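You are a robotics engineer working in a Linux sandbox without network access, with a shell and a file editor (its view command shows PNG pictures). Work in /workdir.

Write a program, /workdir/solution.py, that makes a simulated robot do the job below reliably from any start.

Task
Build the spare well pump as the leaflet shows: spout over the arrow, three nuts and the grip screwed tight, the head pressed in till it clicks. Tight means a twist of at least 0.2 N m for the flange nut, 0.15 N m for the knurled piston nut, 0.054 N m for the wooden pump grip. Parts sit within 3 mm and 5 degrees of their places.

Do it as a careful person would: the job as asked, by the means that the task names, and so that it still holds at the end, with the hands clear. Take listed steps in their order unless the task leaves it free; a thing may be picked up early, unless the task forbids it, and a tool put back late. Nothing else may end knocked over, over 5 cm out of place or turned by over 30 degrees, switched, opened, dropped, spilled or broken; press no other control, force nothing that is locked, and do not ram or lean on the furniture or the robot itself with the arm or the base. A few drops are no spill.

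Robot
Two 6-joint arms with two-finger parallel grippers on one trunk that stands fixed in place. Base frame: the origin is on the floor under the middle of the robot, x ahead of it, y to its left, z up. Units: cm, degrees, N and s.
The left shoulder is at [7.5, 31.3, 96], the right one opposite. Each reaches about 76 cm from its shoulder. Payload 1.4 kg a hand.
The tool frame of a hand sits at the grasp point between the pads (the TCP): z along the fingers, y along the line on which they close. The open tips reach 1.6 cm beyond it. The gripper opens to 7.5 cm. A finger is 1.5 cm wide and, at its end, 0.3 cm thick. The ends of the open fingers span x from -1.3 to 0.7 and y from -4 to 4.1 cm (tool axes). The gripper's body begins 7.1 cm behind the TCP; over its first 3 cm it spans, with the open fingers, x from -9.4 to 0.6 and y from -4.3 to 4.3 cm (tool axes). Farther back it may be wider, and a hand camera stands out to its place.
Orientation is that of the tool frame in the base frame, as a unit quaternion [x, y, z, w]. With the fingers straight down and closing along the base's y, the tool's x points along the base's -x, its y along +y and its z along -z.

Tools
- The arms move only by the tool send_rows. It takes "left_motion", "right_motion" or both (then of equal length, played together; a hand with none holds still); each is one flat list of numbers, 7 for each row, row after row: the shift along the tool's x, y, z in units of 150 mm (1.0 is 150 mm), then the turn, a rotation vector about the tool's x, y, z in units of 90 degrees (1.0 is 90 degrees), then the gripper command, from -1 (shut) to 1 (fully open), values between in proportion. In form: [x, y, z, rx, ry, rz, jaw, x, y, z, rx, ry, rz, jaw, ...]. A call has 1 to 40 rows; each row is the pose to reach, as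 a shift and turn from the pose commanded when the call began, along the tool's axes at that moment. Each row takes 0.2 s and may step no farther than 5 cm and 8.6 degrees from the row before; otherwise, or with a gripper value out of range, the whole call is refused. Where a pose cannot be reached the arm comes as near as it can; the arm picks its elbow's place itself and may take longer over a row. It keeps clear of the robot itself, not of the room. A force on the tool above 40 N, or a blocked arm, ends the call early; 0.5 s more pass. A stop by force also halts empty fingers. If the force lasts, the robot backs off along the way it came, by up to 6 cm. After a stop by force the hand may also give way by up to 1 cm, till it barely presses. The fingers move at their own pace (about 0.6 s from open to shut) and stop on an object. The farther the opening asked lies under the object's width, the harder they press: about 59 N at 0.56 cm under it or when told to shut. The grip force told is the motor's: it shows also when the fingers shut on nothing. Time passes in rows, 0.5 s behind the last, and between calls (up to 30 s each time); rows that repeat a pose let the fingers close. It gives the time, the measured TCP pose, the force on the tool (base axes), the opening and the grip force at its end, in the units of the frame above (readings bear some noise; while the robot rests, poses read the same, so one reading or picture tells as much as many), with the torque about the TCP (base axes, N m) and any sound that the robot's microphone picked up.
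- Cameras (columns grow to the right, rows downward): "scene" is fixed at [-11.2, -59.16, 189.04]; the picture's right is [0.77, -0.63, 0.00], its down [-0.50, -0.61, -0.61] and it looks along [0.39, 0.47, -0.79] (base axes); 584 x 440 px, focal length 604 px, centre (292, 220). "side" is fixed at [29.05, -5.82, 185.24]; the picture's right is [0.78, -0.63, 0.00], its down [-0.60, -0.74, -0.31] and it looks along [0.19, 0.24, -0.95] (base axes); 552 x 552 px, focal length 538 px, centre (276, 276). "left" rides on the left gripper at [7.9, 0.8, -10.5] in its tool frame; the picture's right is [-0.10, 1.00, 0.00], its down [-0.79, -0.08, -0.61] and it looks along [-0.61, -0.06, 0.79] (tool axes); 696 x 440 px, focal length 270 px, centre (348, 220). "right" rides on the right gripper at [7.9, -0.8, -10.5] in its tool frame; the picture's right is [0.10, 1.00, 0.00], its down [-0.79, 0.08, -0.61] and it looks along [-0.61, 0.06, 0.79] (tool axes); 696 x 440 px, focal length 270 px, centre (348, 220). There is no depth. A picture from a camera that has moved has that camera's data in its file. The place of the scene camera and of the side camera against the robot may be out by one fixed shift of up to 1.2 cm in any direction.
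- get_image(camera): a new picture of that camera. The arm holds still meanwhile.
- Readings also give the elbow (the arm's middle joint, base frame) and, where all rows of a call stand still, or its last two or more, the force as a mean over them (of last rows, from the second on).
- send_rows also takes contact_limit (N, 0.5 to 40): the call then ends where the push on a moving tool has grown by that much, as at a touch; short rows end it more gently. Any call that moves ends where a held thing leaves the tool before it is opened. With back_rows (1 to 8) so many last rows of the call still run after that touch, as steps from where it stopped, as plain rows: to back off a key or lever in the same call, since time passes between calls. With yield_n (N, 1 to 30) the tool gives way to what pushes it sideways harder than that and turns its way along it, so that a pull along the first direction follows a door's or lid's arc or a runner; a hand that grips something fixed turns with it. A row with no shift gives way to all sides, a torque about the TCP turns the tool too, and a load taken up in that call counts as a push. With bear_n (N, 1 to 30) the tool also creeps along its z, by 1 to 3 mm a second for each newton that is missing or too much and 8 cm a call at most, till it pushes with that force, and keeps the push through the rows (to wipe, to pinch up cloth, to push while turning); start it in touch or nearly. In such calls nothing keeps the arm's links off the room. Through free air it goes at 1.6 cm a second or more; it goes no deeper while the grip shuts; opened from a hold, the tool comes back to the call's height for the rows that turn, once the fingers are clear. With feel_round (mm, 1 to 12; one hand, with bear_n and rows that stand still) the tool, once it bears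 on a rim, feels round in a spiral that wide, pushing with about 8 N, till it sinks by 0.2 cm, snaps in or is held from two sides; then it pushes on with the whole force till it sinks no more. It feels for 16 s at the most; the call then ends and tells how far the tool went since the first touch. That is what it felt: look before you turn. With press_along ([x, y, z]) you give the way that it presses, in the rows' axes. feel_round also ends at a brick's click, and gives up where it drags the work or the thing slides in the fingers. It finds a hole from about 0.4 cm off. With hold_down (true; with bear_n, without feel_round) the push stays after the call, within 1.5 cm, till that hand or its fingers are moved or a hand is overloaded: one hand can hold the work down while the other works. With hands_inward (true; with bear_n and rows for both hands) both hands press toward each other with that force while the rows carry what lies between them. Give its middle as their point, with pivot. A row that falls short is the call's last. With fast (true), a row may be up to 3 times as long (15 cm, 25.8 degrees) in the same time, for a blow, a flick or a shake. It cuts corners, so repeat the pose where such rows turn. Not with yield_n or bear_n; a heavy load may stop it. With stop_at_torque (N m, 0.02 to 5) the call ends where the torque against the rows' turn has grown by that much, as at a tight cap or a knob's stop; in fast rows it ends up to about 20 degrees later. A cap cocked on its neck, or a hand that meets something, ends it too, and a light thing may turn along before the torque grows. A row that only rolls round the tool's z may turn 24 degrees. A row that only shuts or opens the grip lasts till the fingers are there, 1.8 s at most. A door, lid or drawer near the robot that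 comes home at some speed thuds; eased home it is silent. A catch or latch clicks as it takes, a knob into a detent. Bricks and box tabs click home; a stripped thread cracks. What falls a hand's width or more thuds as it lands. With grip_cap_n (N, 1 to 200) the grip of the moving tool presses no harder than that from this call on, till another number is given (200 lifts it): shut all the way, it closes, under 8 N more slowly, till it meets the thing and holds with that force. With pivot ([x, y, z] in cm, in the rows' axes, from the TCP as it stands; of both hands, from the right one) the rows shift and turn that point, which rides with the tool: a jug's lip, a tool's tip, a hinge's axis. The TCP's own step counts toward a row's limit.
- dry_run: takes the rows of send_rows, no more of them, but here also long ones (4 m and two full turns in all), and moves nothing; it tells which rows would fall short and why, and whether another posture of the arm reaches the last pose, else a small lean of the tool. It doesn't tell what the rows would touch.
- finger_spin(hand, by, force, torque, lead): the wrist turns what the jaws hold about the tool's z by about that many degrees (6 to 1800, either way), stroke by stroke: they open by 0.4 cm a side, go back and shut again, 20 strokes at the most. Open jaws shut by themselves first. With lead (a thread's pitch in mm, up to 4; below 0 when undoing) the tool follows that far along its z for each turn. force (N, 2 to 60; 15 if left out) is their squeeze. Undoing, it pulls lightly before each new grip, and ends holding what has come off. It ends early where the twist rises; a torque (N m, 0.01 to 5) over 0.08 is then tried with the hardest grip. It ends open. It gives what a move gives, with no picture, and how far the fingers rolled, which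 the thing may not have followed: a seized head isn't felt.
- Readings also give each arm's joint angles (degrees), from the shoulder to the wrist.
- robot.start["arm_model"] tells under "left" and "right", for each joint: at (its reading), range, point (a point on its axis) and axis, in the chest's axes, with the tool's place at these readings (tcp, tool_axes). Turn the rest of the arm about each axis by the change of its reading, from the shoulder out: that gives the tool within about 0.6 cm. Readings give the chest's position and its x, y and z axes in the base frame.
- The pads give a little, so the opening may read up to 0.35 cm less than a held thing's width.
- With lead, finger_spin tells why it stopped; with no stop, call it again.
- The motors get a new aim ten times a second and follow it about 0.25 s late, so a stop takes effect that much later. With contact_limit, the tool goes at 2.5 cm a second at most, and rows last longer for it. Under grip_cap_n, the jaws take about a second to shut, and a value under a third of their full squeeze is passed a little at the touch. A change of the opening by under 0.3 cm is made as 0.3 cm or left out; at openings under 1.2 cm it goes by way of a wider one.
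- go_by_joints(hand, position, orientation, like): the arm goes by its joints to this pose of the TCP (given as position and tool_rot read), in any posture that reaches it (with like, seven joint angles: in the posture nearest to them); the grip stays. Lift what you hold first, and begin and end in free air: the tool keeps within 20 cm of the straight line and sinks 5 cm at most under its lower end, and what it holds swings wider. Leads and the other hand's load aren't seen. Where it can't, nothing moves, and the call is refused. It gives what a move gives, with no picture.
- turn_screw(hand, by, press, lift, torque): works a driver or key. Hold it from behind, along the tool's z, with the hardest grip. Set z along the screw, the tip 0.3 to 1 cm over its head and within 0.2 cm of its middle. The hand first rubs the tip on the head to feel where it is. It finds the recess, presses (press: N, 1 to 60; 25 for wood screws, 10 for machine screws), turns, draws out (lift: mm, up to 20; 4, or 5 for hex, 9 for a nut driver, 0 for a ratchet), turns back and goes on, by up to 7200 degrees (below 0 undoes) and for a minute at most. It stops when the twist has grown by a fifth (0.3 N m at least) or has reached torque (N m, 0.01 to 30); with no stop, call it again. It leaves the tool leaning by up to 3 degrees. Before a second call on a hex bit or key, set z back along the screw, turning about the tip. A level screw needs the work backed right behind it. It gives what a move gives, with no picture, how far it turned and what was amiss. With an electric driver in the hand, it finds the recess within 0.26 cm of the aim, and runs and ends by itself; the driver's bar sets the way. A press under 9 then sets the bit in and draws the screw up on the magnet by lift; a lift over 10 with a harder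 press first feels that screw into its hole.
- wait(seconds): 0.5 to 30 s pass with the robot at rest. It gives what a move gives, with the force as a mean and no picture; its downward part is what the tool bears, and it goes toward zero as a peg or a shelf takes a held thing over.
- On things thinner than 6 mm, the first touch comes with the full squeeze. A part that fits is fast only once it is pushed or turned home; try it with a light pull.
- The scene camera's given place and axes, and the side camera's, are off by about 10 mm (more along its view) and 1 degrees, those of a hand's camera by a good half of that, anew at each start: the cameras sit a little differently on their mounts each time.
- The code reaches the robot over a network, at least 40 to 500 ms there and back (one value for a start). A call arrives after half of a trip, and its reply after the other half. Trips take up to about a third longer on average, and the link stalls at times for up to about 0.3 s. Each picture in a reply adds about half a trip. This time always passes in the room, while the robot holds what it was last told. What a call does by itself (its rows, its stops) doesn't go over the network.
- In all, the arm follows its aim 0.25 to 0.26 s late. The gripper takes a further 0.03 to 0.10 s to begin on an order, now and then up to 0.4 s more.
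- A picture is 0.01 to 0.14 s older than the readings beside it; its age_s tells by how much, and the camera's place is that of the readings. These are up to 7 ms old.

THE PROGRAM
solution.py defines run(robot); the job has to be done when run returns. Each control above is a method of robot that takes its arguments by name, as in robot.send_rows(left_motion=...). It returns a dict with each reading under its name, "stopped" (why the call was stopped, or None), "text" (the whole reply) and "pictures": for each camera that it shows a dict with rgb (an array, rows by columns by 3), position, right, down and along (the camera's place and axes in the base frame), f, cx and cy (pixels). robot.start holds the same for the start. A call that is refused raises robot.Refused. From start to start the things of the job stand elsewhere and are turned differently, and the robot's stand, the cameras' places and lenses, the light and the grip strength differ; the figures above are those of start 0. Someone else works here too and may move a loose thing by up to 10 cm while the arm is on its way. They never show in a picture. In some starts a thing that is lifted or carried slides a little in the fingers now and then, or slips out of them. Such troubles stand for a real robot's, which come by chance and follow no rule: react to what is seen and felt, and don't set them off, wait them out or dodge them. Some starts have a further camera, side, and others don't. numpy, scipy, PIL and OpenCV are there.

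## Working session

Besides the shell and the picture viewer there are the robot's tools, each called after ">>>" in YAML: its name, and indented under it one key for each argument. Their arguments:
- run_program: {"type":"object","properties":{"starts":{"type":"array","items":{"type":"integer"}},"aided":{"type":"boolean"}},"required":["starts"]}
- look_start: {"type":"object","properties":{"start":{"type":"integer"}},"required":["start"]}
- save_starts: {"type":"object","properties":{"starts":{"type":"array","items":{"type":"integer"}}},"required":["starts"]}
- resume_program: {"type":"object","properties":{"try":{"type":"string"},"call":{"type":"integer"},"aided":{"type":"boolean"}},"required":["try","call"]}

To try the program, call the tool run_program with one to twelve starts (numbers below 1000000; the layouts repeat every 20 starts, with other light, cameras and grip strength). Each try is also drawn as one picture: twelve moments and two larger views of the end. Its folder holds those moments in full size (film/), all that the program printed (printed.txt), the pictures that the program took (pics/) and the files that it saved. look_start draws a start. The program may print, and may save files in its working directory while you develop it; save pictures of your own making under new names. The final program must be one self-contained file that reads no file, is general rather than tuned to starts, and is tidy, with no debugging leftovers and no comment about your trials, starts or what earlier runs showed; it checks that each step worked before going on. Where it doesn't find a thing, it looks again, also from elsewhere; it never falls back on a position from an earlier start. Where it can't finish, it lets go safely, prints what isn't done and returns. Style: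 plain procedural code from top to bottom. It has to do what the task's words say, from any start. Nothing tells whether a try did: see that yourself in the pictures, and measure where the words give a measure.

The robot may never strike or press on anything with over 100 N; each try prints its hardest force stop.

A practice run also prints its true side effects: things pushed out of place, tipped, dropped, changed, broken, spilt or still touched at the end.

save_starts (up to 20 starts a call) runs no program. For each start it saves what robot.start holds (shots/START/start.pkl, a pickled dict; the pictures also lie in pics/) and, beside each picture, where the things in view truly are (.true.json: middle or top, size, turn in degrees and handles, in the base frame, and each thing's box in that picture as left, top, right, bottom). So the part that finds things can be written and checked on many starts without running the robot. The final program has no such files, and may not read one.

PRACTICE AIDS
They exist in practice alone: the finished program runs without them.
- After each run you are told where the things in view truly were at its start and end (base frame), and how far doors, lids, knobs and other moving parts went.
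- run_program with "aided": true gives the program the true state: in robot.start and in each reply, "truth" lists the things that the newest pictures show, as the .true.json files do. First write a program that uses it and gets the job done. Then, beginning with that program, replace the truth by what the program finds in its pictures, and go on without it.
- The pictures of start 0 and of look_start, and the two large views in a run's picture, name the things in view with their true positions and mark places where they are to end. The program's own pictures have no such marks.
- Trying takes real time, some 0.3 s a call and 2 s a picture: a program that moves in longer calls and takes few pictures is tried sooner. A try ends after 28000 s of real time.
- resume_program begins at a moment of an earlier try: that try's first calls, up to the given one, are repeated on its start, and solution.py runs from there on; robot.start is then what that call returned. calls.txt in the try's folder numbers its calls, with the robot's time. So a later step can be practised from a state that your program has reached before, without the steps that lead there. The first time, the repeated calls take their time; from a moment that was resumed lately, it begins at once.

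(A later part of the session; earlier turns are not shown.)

```bash
cd /workdir; ls; wc -l src/*.py; cat mk.sh; cat dev/hook.py
```

```text
__pycache__
dev
lg.sh
mk.sh
pics
runs
shots
solution.py
src
start0
v
   185 src/a_geometry.py
    78 src/b_shapes.py
    66 src/c_arm.py
   131 src/d_estimate.py
   232 src/e_vision.py
   203 src/f_find.py
   107 src/g_plan.py
   172 src/h_move.py
   494 src/i_handle.py
   138 src/j_screw.py
   132 src/k_foot.py
   226 src/l_steps.py
   167 src/m_run.py
  2331 total
#!/bin/bash
cd /workdir; cat src/[a-z]*.py dev/hook.py dev/$1.py > solution.py; python -m py_compile solution.py


# ================= dev hooks
import pickle, os, time, json
np.set_printoptions(precision=2, suppress=True, linewidth=200)
DEV = SimpleNamespace(calls=0, log=None, truth=None, n=0, save=True, t0=time.time(), cap=2900, fails=99)
TN={'pump foot':'foot','rubber gasket':'gasket','brass poppet':'poppet','pump barrel':'barrel','pump piston':'piston','leather seal':'seal','flange nut':'nut','knurled piston nut':'knurl','pump head':'head','wooden pump grip':'grip','pump board':'board'}
def L(*a):
    if DEV.log is None: DEV.log = open('log.txt', 'w')
    print(*a, file=DEV.log, flush=True)
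def P(*a):
    print(*a); L(*a)
def extra(r):
    return [l for l in r['text'].split('\n') if l.strip() and not l.startswith(('t:', 'left_', 'right_', 'chest', 'left joints allow', 'right joints allow', 'stops so far', 'stopped in'))]
def hp(T):
    return f'({T[0,3]:.2f} {T[1,3]:.2f} {T[2,3]:.2f} h{heading_of(T):.1f} p{between(T[:3,2],-Z):.1f} r{np.degrees(np.arcsin(T[2,1])):.1f})'
class Rob:
    def __init__(s, r): s.r = r; s.start = r.start; s.Refused = r.Refused
    def __getattr__(s, n):
        f = getattr(s.r, n)
        def g(**k):
            DEV.calls += 1
            if time.time() - DEV.t0 > DEV.cap: P('dev: real-time cap'); raise Stop()
            r = f(**k); DEV.last = r
            if 'truth' in r and r['truth']: DEV.truth = r['truth']
            if n == 'get_image': DEV.pic = r['pictures'][k['camera']]
            return r
        return g
_send = send
def send(legs, **o):
    d = _send(legs, **o); r = world.reply
    for h, rows in legs.items():
        e = world.read[h] @ inverse(rows[-1][0])
        L(f"#{DEV.calls} t{r['t']:.0f} {h[0]} n{len(rows)} {hp(where(h))} lag{world.read[h][:3,3]-rows[-1][0][:3,3]} {step_of(e)[3:].round(1)} F{r[h+'_force']} T{r[h+'_wrist_torque']} g{r[h+'_finger_gap']}/{r[h+'_grip_force']}", o or '', r['stopped'] or '', extra(r) or '')
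    return d
def draw(view, k=2):
    im = cv2.resize((view.rgb[:,:,::-1]**0.8*255).astype(np.uint8), None, fx=k, fy=k, interpolation=cv2.INTER_CUBIC)
    bodies = scene_bodies({})
    for (body,T),(idx,o) in zip(bodies, visible_edges(view,bodies,bodies)):
        if body is CARRIAGE or not len(idx): continue
        for u in trace(view,body,T,idx).pixels: cv2.circle(im,tuple(((u+0.5)*k-0.5).round().astype(int)),1,(0,255,0),-1)
    return im[::-1,::-1].copy()
def rep(r): return ' '.join(f'{n[:4]}:{v.size:.0f}/{v.met*100:.0f}'+(f'/t{v.tint*100:.0f}!' if poor(v) else '') for n,v in r.items() if v.size>60 or n in HANDS)
def pp(T): return f'({T[0,3]:.2f} {T[1,3]:.2f} {T[2,3]:.2f} tilt{between(T[:3,2],Z):.1f}@{bearing(T[:3,2]):.0f} yaw{bearing(T[:3,0]):.1f})'
_look = look
def look(hand):
    before = where(hand); bh = {n: where(n) for h in HANDS for n in carried(h)[:1] if n in SEATS}
    v = _look(hand)
    L(f'#{DEV.calls} look {hand[0]} dT{step_of(inverse(before)@where(hand))}', rep(v.report), '|', *[f'{n} d{where(n)[:3,3]-T[:3,3]} off{where(n)[:3,3]-entry(n)} tilt{between(where(n)[:3,2],Z):.1f}' for n,T in bh.items()])
    if DEV.save: cv2.imwrite(f'o{DEV.calls:04d}.jpg', draw(v))
    return v
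def truth(*names):
    for t in DEV.truth or ():
        if TN.get(t['name']) in names or not names: P('   truth', {k: v for k, v in t.items() if k not in ('box', 'size')})
def checkpoint(tag):
    d = dict(vars(world)); d.pop('robot'); d['calls'] = DEV.calls
    pickle.dump(d, open(f'ck_{tag}.pkl', 'wb')); P(f"== {tag} call {DEV.calls} t {world.reply['t']:.0f} real {time.time()-DEV.t0:.0f}")
def restore(robot, path):
    d = pickle.load(open('/workdir/runs/' + path, 'rb')); DEV.calls = d.pop('calls'); vars(world).update(d); world.robot = Rob(robot); note(robot.start); world.grasp = getattr(world, 'grasp', {})
def snap(cam):
    world.robot.get_image(camera=cam)
_picture = picture
def picture(hand):
    d = dict(vars(world)); d.pop('robot'); d['reply'] = {k: v for k, v in d['reply'].items() if k != 'pictures'}
    d.pop('views', None); d.pop('done', None)
    state = pickle.dumps(d)
    v = _picture(hand)
    if DEV.save:
        pic = dict(DEV.pic); pic['rgb'] = cv2.imencode('.png', np.asarray(pic['rgb']), [cv2.IMWRITE_PNG_COMPRESSION, 1])[1]
        pickle.dump((hand, state, pic), open(f's{DEV.calls:04d}.pkl', 'wb'))
    return v
def rel(n, b='foot'): P(n, 'on', b, pp(inverse(where(b)) @ where(n)))

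def _logged(name, fmt):
    f = globals()[name]
    def g(*a, **k):
        L(f'>> {name}', fmt(*a)); return f(*a, **k)
    globals()[name] = g
_logged('reach', lambda h, k, hold: f'{h} {k} {hp(where(GRASPS[k].part) @ hold)}')
_logged('drag', lambda k, w, h, hold: f'{k} {w} {h} foot {pp(where("foot"))} guess {pp(dragged(where("foot"), k, w)[-1])}')
_logged('find_foot', lambda h, g, s: f'guess {pp(g)}')
_logged('begin_strokes', lambda h, j: f'{h} {j.key} {j.first} {j.last} p{between(j.hold[:3,2],-Z):.0f}')
_logged('set_down', lambda h, *a: f'{h} {world.grasp[h].part}')
_logged('park', lambda h, *a: h)
_logged('watch', lambda h, *a: h)
_logged('face_knurl', lambda: '')
_logged('enter', lambda h, n, *a: f'{h} {n}')
_logged('sinks', lambda h, n, hd, d: f'{h} {n} {d}')
_hs = hard_stroke
def hard_stroke(h, j, e):
    v = _hs(h, j, e); L(f'>> felt {h} {j.key} {v:.2f}'); return v
_tg = twist_grip
def twist_grip(h, o):
    v = _tg(h, o); L(f'>> felt {h} grip {v:.2f}'); return v
_nd = nudged
def nudged(v, n, s):
    r = _nd(v, n, s)
    if r: L('>> nudged', r)
    return r
_logged('free_hands', lambda: '')
_logged('search', lambda n, v: n)
_logged('expect', lambda n, *v: n + ' ' + ' '.join(f'{x.report[n].size:.0f}/{x.report[n].met:.2f}/{x.report[n].tint:.2f}' for x in v if n in x.report))
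_logged('lay', lambda n, T: f'{n} {pp(T)}')
_logged('seat', lambda n, d, *a: f'{n} {d:.2f}')
_survey = survey
def survey(views):
    _survey(views)
    for n in PARTS:
        if n in world.frames: L('   ', n, pp(where(n)), world.frames[n].parent, world.misses[n] or '')
    checkpoint(f'survey{world.surveys}')
def _step(i, step):
    f = step.action
    def g():
        L(f'>>>> {step.label}')
        try: f()
        except Exception as e:
            import traceback; L('!!!!', repr(e), [x.name for x in traceback.extract_tb(e.__traceback__) if x.name != 'g'])
            if isinstance(e, Trouble) and world.failures[step.label] + 1 >= DEV.fails: P('dev: stop after', repr(e)); raise Stop()
            raise
        if step.part in SEATS: L('   ', step.part, f'depth {depth_of(step.part):.2f}', pp(inverse(where('foot')) @ where(step.part)))
        checkpoint(f's{i}', i)
        if i == DEV.stop: raise Stop()
    step.action = g
class Stop(Exception): pass
DEV.stop = 99
for _i, _s in enumerate(STEPS): _step(_i, _s)
def checkpoint(tag, i=None):
    d = dict(vars(world)); d.pop('robot'); d['calls'] = DEV.calls
    d['reply'] = {k: v for k, v in d['reply'].items() if k != 'pictures'}
    d['done'] = [STEPS.index(s) for s in world.done] + ([i] if i is not None else [])
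    d['grasp'] = {h: [k for k in GRASPS if GRASPS[k] is g][0] for h, g in world.grasp.items()}
    pickle.dump(d, open(f'ck_{tag}.pkl', 'wb')); L(f"== {tag} call {DEV.calls} t {world.reply['t']:.0f} real {time.time()-DEV.t0:.0f}")
def restore(robot, path):
    d = pickle.load(open('/workdir/runs/' + path, 'rb')); DEV.calls = d.pop('calls'); vars(world).update(d); world.robot = Rob(robot); note(robot.start)
    world.racks = getattr(world, 'racks', None) or {n: T for n, (b, T) in zip(('gasket', 'grip'), world.fixtures)}; world.track = getattr(world, 'track', [])
    world.done = [STEPS[i] for i in world.done]; world.grasp = {h: GRASPS[k] for h, k in world.grasp.items()}
_run = run
def full(robot, stop=99, resume=None):
    global begin
    DEV.stop = stop
    if resume:
        begin = lambda r: restore(robot, resume)
    try: _run(Rob(robot))
    except Stop: pass
    print(f"t {world.reply['t']:.0f} calls {DEV.calls} real {time.time()-DEV.t0:.0f}")
```

```bash
cd /workdir; cat src/i_*.py
```

```text
# ---------------------------------------------------------------- taking and setting down

# For each grasp: the part, the point on it between the pads, its width there, how far out on the pads, the squeeze.
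GRASPS = {key: SimpleNamespace(part=part, point=np.array(point, float), width=width, pads=np.array([0.15, 0, out]),
                               squeeze=squeeze, opening=min(width + 1.8, OPEN), least=width - (0.6 if squeeze else 2))
          for key, part, point, width, out, squeeze in (
              ('stud1', 'foot', (0, -STUD_Y, 5.2), 0.76, 0.6, 200), ('stud2', 'foot', (0, STUD_Y, 5.2), 0.76, 0.6, 200),
              ('gasket', 'gasket', (0, 0, 0.15), GASKET_WIDTH, 1.2, None), ('poppet', 'poppet', (0, 0, 2.8), 1.26, 1.15, 30),
              ('barrel', 'barrel', (0, 0, 10.6), 5.56, 0.0, 200), ('nut1', 'nut1', (0, 0, 1.1), 2.62, 1.0, 30),
              ('nut2', 'nut2', (0, 0, 1.1), 2.62, 1.0, 30), ('piston', 'piston', (0, 0, 15.0), 0.78, 0.3, 200),
              ('neck', 'piston', (0, 0, 13.05), 0.78, 1.2, 200), ('shank', 'piston', (0, 0, 10.0), 0.78, 0.95, 7),
              ('disc', 'piston', (0, 0, 0.15), 4.06, 1.1, 200), ('seal', 'seal', (0, 0, 1.25), 4.24, 1.15, 15),
              ('knurl', 'knurl', (0, 0, 2.05), 2.44, 0.9, 40), ('head', 'head', (0, 0, 1.3), 5.76, 0.9, 200),
              ('grip', 'grip', (0, 0, 2.77), 2.16, 0.2, 200))}


def hold_on(key, heading, pitch):
    """The tool's pose in a part's own frame when it has that grasp."""
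    return aim(GRASPS[key].point, heading, pitch) @ shift(*-GRASPS[key].pads)


def heading_of(T):
    return wrap(bearing(T[:3, 1]) - 90)


def upright(hold, point, heading):
    """The tool's pose when a part, held as given, stands upright on a point."""
    return shift(*point) @ turn(Z, heading - heading_of(hold)) @ hold


def holds_for(key, T, pitches):
    """Ways to hold a part that is at the pose T: from all round if it stands, else with level jaws along it."""
    if T[2, 2] > 0.5:
        headings = (90, -90) if key in ('gasket', 'grip') else range(0, 360, 10)
        return [hold_on(key, heading, pitch) for pitch in pitches for heading in headings]
    return [inverse(T) @ aim(apply(T, GRASPS[key].point), bearing(T[:3, 2]) + back, pitch) @ shift(*-GRASPS[key].pads)
            for pitch in (0, 10, -10, 20, -20, 30, 40, 50) for back in (0, 180)]


def room_to_take(hand, key, poses):
    """How free a hand is at each of these poses, on its way in and on its way up."""
    name, poses = GRASPS[key].part, np.array(poses)
    bodies = obstacles([name] + carried(name))
    return np.min([clearance(hand, P, GRASPS[key].opening, bodies) + extra
                   for P, extra in ((poses, 0.3), (poses @ shift(z=-4), -0.3), (shift(z=3) @ poses, 0))], 0)


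def choose_hold(key, T, pitches, rate=None):
    """The hand and the hold that suit best at the pose T, and by rate(hand, holds) for what comes after, or None."""
    holds, best = np.array(holds_for(key, T, pitches)), (0, None)
    for hand in HANDS:
        free = room_to_take(hand, key, T @ holds)
        good = np.nonzero(free > 0.45)[0]
        if len(good):
            later = rate(hand, holds[good]) if rate else np.ones(len(good))
            scores = (np.minimum(free[good], 1.5) + joints(hand, T @ holds[good])[1].clip(max=30) / 40
                      + 2 * np.minimum(later, 1.5) - 0.3 * good / len(holds) - 9 * (later < 0.3))
            best = max(best, (scores.max(), (hand, holds[good[scores.argmax()]])), key=lambda entry: entry[0])
    return best[1]


def shows(name, view):
    verdict = view.report.get(name)
    return verdict and (verdict.vague or verdict.size > 20 and not poor(verdict))


def expect(name, *views):
    if not any(shows(name, view) for view in views):
        world.misses[name] = MISSES
        raise Trouble(f'the {name} is not where it should be')


def inspect_disc(hand, T):
    """Looks at the disc of the standing piston, which is out of sight from the pose T at the top of its rod."""
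    watch(hand, apply(where('piston'), Z), T[:3, 1])
    expect('piston', look(hand))


def reach(hand, key, hold):
    """Brings the open fingers round a part, looking on the way."""
    grasp = GRASPS[key]
    make_room(hand)
    if world.frames[grasp.part].parent is None:
        loosen(grasp.part, (0.15, 0.15, 0, 0, 0, 1), shift(*apply(where(grasp.part), grasp.point)))
        if key == 'piston':
            inspect_disc(hand, where('piston') @ hold)
    travel(hand, where(grasp.part) @ hold @ shift(z=-4), grasp.opening)
    expect(grasp.part, look(hand))
    go(hand, where(grasp.part) @ hold @ shift(z=-1.5))
    look(hand)
    settle(hand, where(grasp.part) @ hold, [grasp.pads], 0.13, 1.0)


def shut_on(hand, grasp, squeeze):
    set_jaws(hand, 0.0, 3, grip_cap_n=squeeze)
    if abs(world.gap[hand] + 0.15 - grasp.width) > 0.45:
        raise Trouble(f'the {grasp.part} is not between the fingers')


def take_hold(hand, key):
    """Shuts the jaws on a part, which then rides with the hand, centred between the pads."""
    grasp = GRASPS[key]
    if key == 'gasket':
        set_jaws(hand, grasp.width - 0.8, 3)
    else:
        shut_on(hand, grasp, grasp.squeeze)
    loosen(grasp.part, (0.06, 0.4, 0.06, 3, 1, 3), where(hand) @ shift(*grasp.pads))
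    attach(grasp.part, hand)
    world.grasp[hand] = grasp
    for _ in range(2):
        across = where(hand)[:3, 1]
        points = apply(where(grasp.part), grasp.point + np.outer((-0.6, 0.6), Z))
        learn([across @ point_rows(grasp.part, point, hand) for point in points],
              (where(hand)[:3, 3] - points) @ across, (0.05, 0.05))


def release(hand, parent=None):
    """Notes that a hand holds nothing any more."""
    grasp = world.grasp.pop(hand)
    if world.frames[grasp.part].parent == hand:
        attach(grasp.part, parent)
    loosen(grasp.part, (0.1, 0.1, 0.1, 1, 1, 1))
    return grasp


def let_go(hand, parent=None):
    set_jaws(hand, release(hand, parent).opening, 2, grip_cap_n=200)
    withdraw(hand)


def withdraw(hand):
    world.trim[hand] = np.eye(4)
    go(hand, where(hand) @ shift(z=-4))


def slacken(hand, amount=1.0):
    """Allows that the held part has slid or swung between the pads."""
    grasp = world.grasp[hand]
    loosen(grasp.part, np.array((0.15, 0.02, 0.15, 0.4, 2.5, 0.4)) * amount, where(hand) @ shift(*grasp.pads))


def pick(hand, key, hold):
    reach(hand, key, hold)
    take_hold(hand, key)
    go(hand, shift(z=3.5) @ where(hand))
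    slacken(hand)
    expect(GRASPS[key].part, look(hand))


def take_from(hand, key, heading, pitch):
    """Takes hold of an upright part with the fingers toward heading; the other hand lets go of it."""
    name = GRASPS[key].part
    giver = world.frames[name].parent
    reach(hand, key, hold_on(key, heading - bearing(where(name)[:3, 0]), pitch))
    take_hold(hand, key)
    if giver in HANDS:
        let_go(giver)
        slacken(hand)
        look_both(hand)


def supposing(poses, test):
    """The outcome of a test if some parts were at other poses."""
    frames = world.frames
    world.frames = {**frames, **{name: SimpleNamespace(parent=None, T=T) for name, T in poses.items()}}
    outcome = test()
    world.frames = frames
    return outcome


def lanes():
    """Points along which the hands have to pass before the piston goes in."""
    ends = [(shoulder(hand), world.site) for hand in HANDS]
    for name in ('gasket', 'barrel'):
        if not on_seat(name):
            ends += [(shoulder('left'), where(name)[:3, 3]), (world.site, where(name)[:3, 3])]
    return np.vstack([np.linspace(a, b, 30) for a, b in ends])


def racks():
    """The places where the gasket and the grip were kept."""
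    return [(SHAPES[name], T) for name, T in world.racks.items()]


def spare_spots(name):
    """Free spots on the board, the handiest first."""
    spots = apply(where('board'), grid(np.arange(-12.5, 13, 2.5), np.arange(-38, 39, 2.5), 0))
    free = distance(spots + Z, obstacles([name] + carried(name)) + racks() + world.track, 12)
    far = np.min([norm((spots - shoulder(hand))[:, :2]) for hand in HANDS], 0)
    scores = free.clip(max=8) - 0.15 * np.abs(far - 42) - 0.08 * norm(spots - where(name)[:3, 3])
    if name == 'piston':
        scores += 0.7 * norm((spots[:, None] - lanes())[..., :2]).min(1).clip(max=17)
    order = np.argsort(-scores)
    return spots[order[(free > MARKS[name][2] + 2)[order]]]


def spare_poses(hand, name, hold):
    """Up to sixty poses at which a hand can leave a part; the gasket and the grip go back where they were."""
    if name in world.racks:
        sets = [[world.racks[name] @ turn(Z, angle) for angle in (90, -90)]]
    else:
        ways = [np.eye(4)] + [shift(z=1.2) @ turn(Y, angle) for angle in (90, -90) if name == 'knurl']
        sets = ([shift(*spot) @ turn(Z, angle) @ way for angle in range(0, 360, 15)]
                for spot in spare_spots(name) for way in ways)
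    choices = []
    for poses in map(np.array, sets):
        free = room_to_take(hand, name, poses @ hold)
        if free.max() > 0.4:
            choices.append(poses[(np.minimum(free, 0.8) + joints(hand, poses @ hold)[1] / 100).argmax()])
        if len(choices) == 60:
            break
    return choices


def set_down(hand, test=lambda: True):
    """Sets the held part down on a free spot, if need be on its rim, and if possible so that a test passes."""
    name = world.grasp[hand].part

    def hold():
        return (shift(z=MARKS[name][2] * np.sin(np.radians(lean))) @ turn(Y, lean)
                @ upright(inverse(world.frames[name].T), (0, 0, 0), 0))

    for lean in (0, 12, 24):
        choices = spare_poses(hand, name, hold())
        if choices:
            break
    else:
        raise Trouble(f'there is no place to set the {name} down')
    T = next((T for T in choices if supposing({name: T}, test)), choices[0])
    make_room(hand)
    travel(hand, shift(z=2) @ T @ hold())
    slacken(hand)
    look(hand)
    settle(hand, shift(z=0.5) @ T @ hold(), [world.grasp[hand].pads], 0.2, 1.0)
    go(hand, shift(z=-0.15) @ T @ hold(), step=0.3)
    yaw = bearing((inverse(T) @ where(name))[:3, 0])
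    let_go(hand)
    lay(name, T @ turn(Z, yaw))
    if name == 'piston':
        inspect_disc(hand, where(hand))
    else:
        expect(name, look(hand))


def make_way(plan, keep=()):
    """Moves aside the loose parts that are in the way of a plan, and gives that plan, or None."""
    if plan():
        return plan()
    away = {name: shift(z=-99) for name in SMALL_PARTS if world.frames[name].parent is None and name not in keep}
    if supposing(away, plan):
        for name in sorted(away, key=lambda name: name == 'piston'):
            others = {other: away[other] for other in away if other != name}
            if supposing(others, plan):
                away = others
        for name in list(away):
            del away[name]
            move_aside(name, partial(supposing, away, plan), keep)
    return plan()


def move_aside(name, test, keep=()):
    if name == 'piston' and where(name)[2, 2] < 0.5:
        return stand_piston(test, keep)
    taker = make_way(lambda: choose_hold(name, where(name), SEATS[name].pitches + (25, 15)), (name, *keep))
    if not taker:
        raise Trouble(f'the {name} is out of reach')
    pick(taker[0], name, taker[1])
    set_down(taker[0], test)


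def stand_piston(test, keep):
    """Raises the lying piston by its rod, which turns between the lightly shut pads, and stands it on the board."""
    T = where('piston')
    rim, point = apply(T, unit(T[2, :3] * (-1, -1, 0)) * 2.03), apply(T, GRASPS['shank'].point)
    arc = [turn(unit(np.cross(T[:3, 2], Z)), share * between(T[:3, 2], Z), rim) for share in np.linspace(0, 1, 16)]
    shifts = [shift(*apply(A, point) - point) for A in arc]
    shifts.append(shift(z=4) @ shifts[-1])

    def rate(hand, holds):
        return np.min([clearance(hand, S @ T @ holds, 1.0, obstacles(['piston']) + [(DISC, A @ T)])
                       for S, A in zip(shifts[1::3], arc[1::3] + arc[-1:])], 0)

    taker = make_way(lambda: choose_hold('shank', T, (), rate), ('piston', *keep))
    if not taker:
        raise Trouble('the piston is out of reach')
    hand, hold = taker
    reach(hand, 'shank', hold)
    for _ in range(5):
        take_hold(hand, 'shank')
        if world.reply[hand + '_grip_force'] < 13:
            break
        set_jaws(hand, release(hand).opening, 2)
    else:
        raise Trouble('the fingers press too hard on the rod')
    start = where(hand)
    send({hand: [(command(hand, S @ start), 0.0) for S in shifts + shifts[-1:] * 3]})
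    trailing = turn(unit(np.cross(Z, T[:3, 2])), 2 * world.reply[hand + '_grip_force'])
    hanging = shift(*apply(where(hand), GRASPS['shank'].pads)) @ trailing @ shift(*-GRASPS['shank'].point)
    set_frame('piston', hand, inverse(where(hand)) @ hanging, (0.05, 0.05, 0.3, 0.5, 0.5, 0.1))
    slacken(hand, 2)
    expect('piston', look(hand))
    set_down(hand, test)


# ---------------------------------------------------------------- fitting parts together

# For each part: what it goes on and where it enters that, how far down it sinks by itself and how far in the end,
# how closely it has to be lined up, and the pitches and the headings, for the left hand, that suit for it.
SEATS = {name: SimpleNamespace(base=base, point=point, rest=rest, home=home, tolerance=tolerance, pitches=pitches,
                               headings=headings)
         for name, base, point, rest, home, tolerance, pitches, headings in (
             ('gasket', 'foot', (0, 0, STUD_TOP), 2.9, 2.9, 0.07, (35, 25, 45), (-90,)),
             ('poppet', 'foot', (0, 0, FLANGE_TOP), 1.54, 1.54, 0.08, (40, 30, 50), (-50, -70, -30)),
             ('barrel', 'foot', (0, 0, STUD_TOP), 2.6, 2.6, 0.07, (45, 55, 35, 65), (-50,)),
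             ('nut1', 'foot', (0, -STUD_Y, STUD_TOP), 0.97, 1.8, 0.06, (50, 45, 40), (-55, -35, -15, 5)),
             ('nut2', 'foot', (0, STUD_Y, STUD_TOP), 0.97, 1.8, 0.06, (50, 45, 40), (-55, -35, -15, 5)),
             ('piston', 'barrel', (0, 0, BARREL_HEIGHT), 10.2, 10.2, 0.08, (70, 60, 80), (-45, -30, -60)),
             ('seal', 'piston', (0, 0, ROD_TOP), 15.05, 15.05, 0.07, (45, 35, 55), (-45, -30, -60)),
             ('knurl', 'piston', (0, 0, ROD_TOP), 14.1, 14.9, 0.06, (50, 40, 55), (-45, -30, -60)),
             ('head', 'piston', (0, 0, ROD_TOP), 6.4, 6.85, 0.06, (45, 35, 55), (-40, -30, -55)),
             ('grip', 'piston', (0, 0, ROD_TOP), 1.03, 1.42, 0.06, (45, 40, 50, 35), (-45, -55, -35)))}

# A part is aimed a little short of its seat, since on the rim it slides away from the robot.
LEAD = -0.03


def entry(name):
    return apply(where(SEATS[name].base), SEATS[name].point)


def depth_of(name):
    return (entry(name) - where(name)[:3, 3]) @ where(SEATS[name].base)[:3, 2]


def off_centre(name):
    return (where(name)[:3, 3] - entry(name)) @ where(SEATS[name].base)[:3, :2]


def on_seat(name, margin=0.0):
    """Tells whether a part has entered its seat, or is within a margin of that."""
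    return (name in SEATS and SEATS[name].base in world.frames and name in world.frames
            and norm(off_centre(name)) < 0.6 + margin and 0.2 - margin < depth_of(name) < SEATS[name].home + 0.6)


def centre(name):
    """Takes in that a part has entered its seat, which leaves it little play."""
    rows = where(SEATS[name].base)[:3, :2].T @ point_rows(name, where(name)[:3, 3], SEATS[name].base)
    learn(rows, -off_centre(name), np.full(2, 0.15 if name == 'piston' else 0.06))


def piston_may_lean():
    """Allows that the piston has moved in the barrel, as far as the parts that guide it let it."""
    loosen('piston', (0.1, 0.1, 0, 0.3, 0.3, 0))
    for name in ('piston', 'head', 'grip'):
        if on_seat(name) and depth_of(name) > 0.6:
            centre(name)


def seat(name, depth, doubt):
    """Enters a part as sitting at some depth on its seat."""
    base = SEATS[name].base
    yaw = bearing((inverse(where(base)) @ where(name))[:3, 0])
    set_frame(name, base, shift(*SEATS[name].point) @ shift(z=-depth) @ turn(Z, yaw), doubt)


def over_seat(name, hold, heading, height):
    """The tool's pose when a part, held as given, is at some height over its entry, the fingers toward heading."""
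    T = upright(hold, entry(name) + (LEAD, 0, height), heading)
    if name in ('gasket', 'barrel'):
        period = 360 if name == 'barrel' else 180
        skew = bearing(where('foot')[:3, 0]) - bearing((T @ inverse(hold))[:3, 0])
        T = turn(Z, (skew + period / 2) % period - period / 2, entry(name)) @ T
    return T


def held_at(name, heading, height):
    return over_seat(name, inverse(world.frames[name].T), heading, height)


def holes(name):
    """The points of a held part that have to meet their counterparts, in the tool's axes."""
    ys = (STUD_Y, -STUD_Y) if name in ('gasket', 'barrel') else (0,)
    return apply(world.frames[name].T, [(0, y, 0) for y in ys])


def room_at_seat(name, hand, holds, heading):
    """For each hold on a part, how free the hand is over the seat and where it lets go."""
    bodies = obstacles([name] + carried(name) + ['piston'] * (SEATS[name].base == 'piston'))
    lowest = {'seal': 6.5, 'knurl': 6.0}.get(name, SEATS[name].rest)
    return np.min([clearance(hand, [over_seat(name, hold, heading, height) for hold in holds], GRASPS[name].opening, bodies)
                   + extra for height, extra in ((2, 0), (-lowest, 0.8))], 0)


def plan_fetch(name):
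    """The hand, the hold and the heading at the seat for a part, or None."""
    def rates(hand, holds):
        return np.array([room_at_seat(name, hand, holds, heading * SIDE[hand]).clip(max=1.5) - 0.05 * i
                         for i, heading in enumerate(SEATS[name].headings)])

    taker = choose_hold(name, where(name), SEATS[name].pitches, lambda hand, holds: rates(hand, holds).max(0))
    return taker and (*taker, SEATS[name].headings[rates(taker[0], taker[1:]).argmax()] * SIDE[taker[0]])


def fetch(name):
    """Takes a part and brings it over its seat, with the other hand's camera on it; gives hand and heading."""
    for _ in range(3):
        plan = not (name == 'piston' and where(name)[2, 2] < 0.5) and make_way(partial(plan_fetch, name), (name,))
        if plan:
            break
        move_aside(name, partial(plan_fetch, name))
    else:
        raise Trouble(f'no hand can bring the {name} to its place')
    hand, hold, heading = plan
    pick(hand, name, hold)
    if room_at_seat(name, hand, [inverse(world.frames[name].T)], heading)[0] < 0:
        raise Trouble(f'the {name} has swung too far in the fingers')
    travel(hand, held_at(name, heading, 2))
    watch(OTHER[hand], entry(name))
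    expect(name, *look_at_seat(hand, name))
    return hand, heading


def look_at_seat(hand, name, slack=1.0):
    slacken(hand, slack)
    if SEATS[name].base == 'piston':
        piston_may_lean()
    return look_both(hand)


def misses_at(hand, name, heading):
    """How far the holes of a held part are from where they should be just over its seat."""
    return apply(held_at(name, heading, 0.35), holes(name)) - apply(where(hand), holes(name))


def line_up(hand, name, heading):
    """Brings a held part right over its seat, with both cameras."""
    for _ in range(5):
        if norm(misses_at(hand, name, heading)[:, :2]).max() > 0.5:
            go(hand, shift(z=max(depth_of(name) + 1.5, 0)) @ where(hand), step=0.5)
            settle(hand, held_at(name, heading, 1.5), holes(name), 0.2)
        settle(hand, held_at(name, heading, 0.35), holes(name), 0.8 * SEATS[name].tolerance)
        look_at_seat(hand, name, 0)
        if norm(misses_at(hand, name, heading) * (1, 1, 0.3)).max() < SEATS[name].tolerance:
            break


def sinks(hand, name, heading, depth):
    """Lowers a held part to some depth in its seat, rubs it round if it stays on the rim, and tells whether it went."""
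    def is_in():
        look_at_seat(hand, name)
        misses = misses_at(hand, name, heading)
        return misses[:, 2].min() > depth - 0.05 and norm(misses[:, :2]).max() < 0.5

    go(hand, held_at(name, heading, -depth), step=0.15)
    if is_in():
        return True
    if name == 'gasket':
        return False
    T, ways = held_at(name, heading, 0.4 - depth), [apply(turn(Z, 45 * i), X) for i in range(16)] + [0 * X]
    push(hand, [(shift(*0.12 * way) @ T, entry(name), 1.5 * way - 4 * Z) for way in ways])
    go(hand, held_at(name, heading, -depth - 0.2), step=0.3)
    return is_in()


def enter(hand, name, heading):
    """Lines a held part up over its seat and lets it in by the first few millimetres."""
    for _ in range(5):
        line_up(hand, name, heading)
        if all(sinks(hand, name, heading, depth) for depth in ((0.7, 2.1) if carried(name) else (0.7,))):
            return centre(name)
        go(hand, held_at(name, heading, 0.8), step=0.3)
        look_at_seat(hand, name)
    raise Trouble(f'the {name} does not go in')


def bring_in(name):
    """Ends with a part in a hand and entered into its seat; gives hand and heading."""
    def rate(hand, holds):
        return np.array([1.5 - abs(heading_of(where(name) @ hold) + 50 * SIDE[hand]) / 60 for hold in holds])

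    if on_seat(name):
        taker = choose_hold(name, where(name), SEATS[name].pitches, rate)
        if not taker:
            raise Trouble(f'the {name} is out of reach')
        hand, hold = taker
        reach(hand, name, hold)
        take_hold(hand, name)
        watch(OTHER[hand], entry(name))
        return hand, heading_of(where(hand))
    hand, heading = fetch(name)
    enter(hand, name, heading)
    return hand, heading
```

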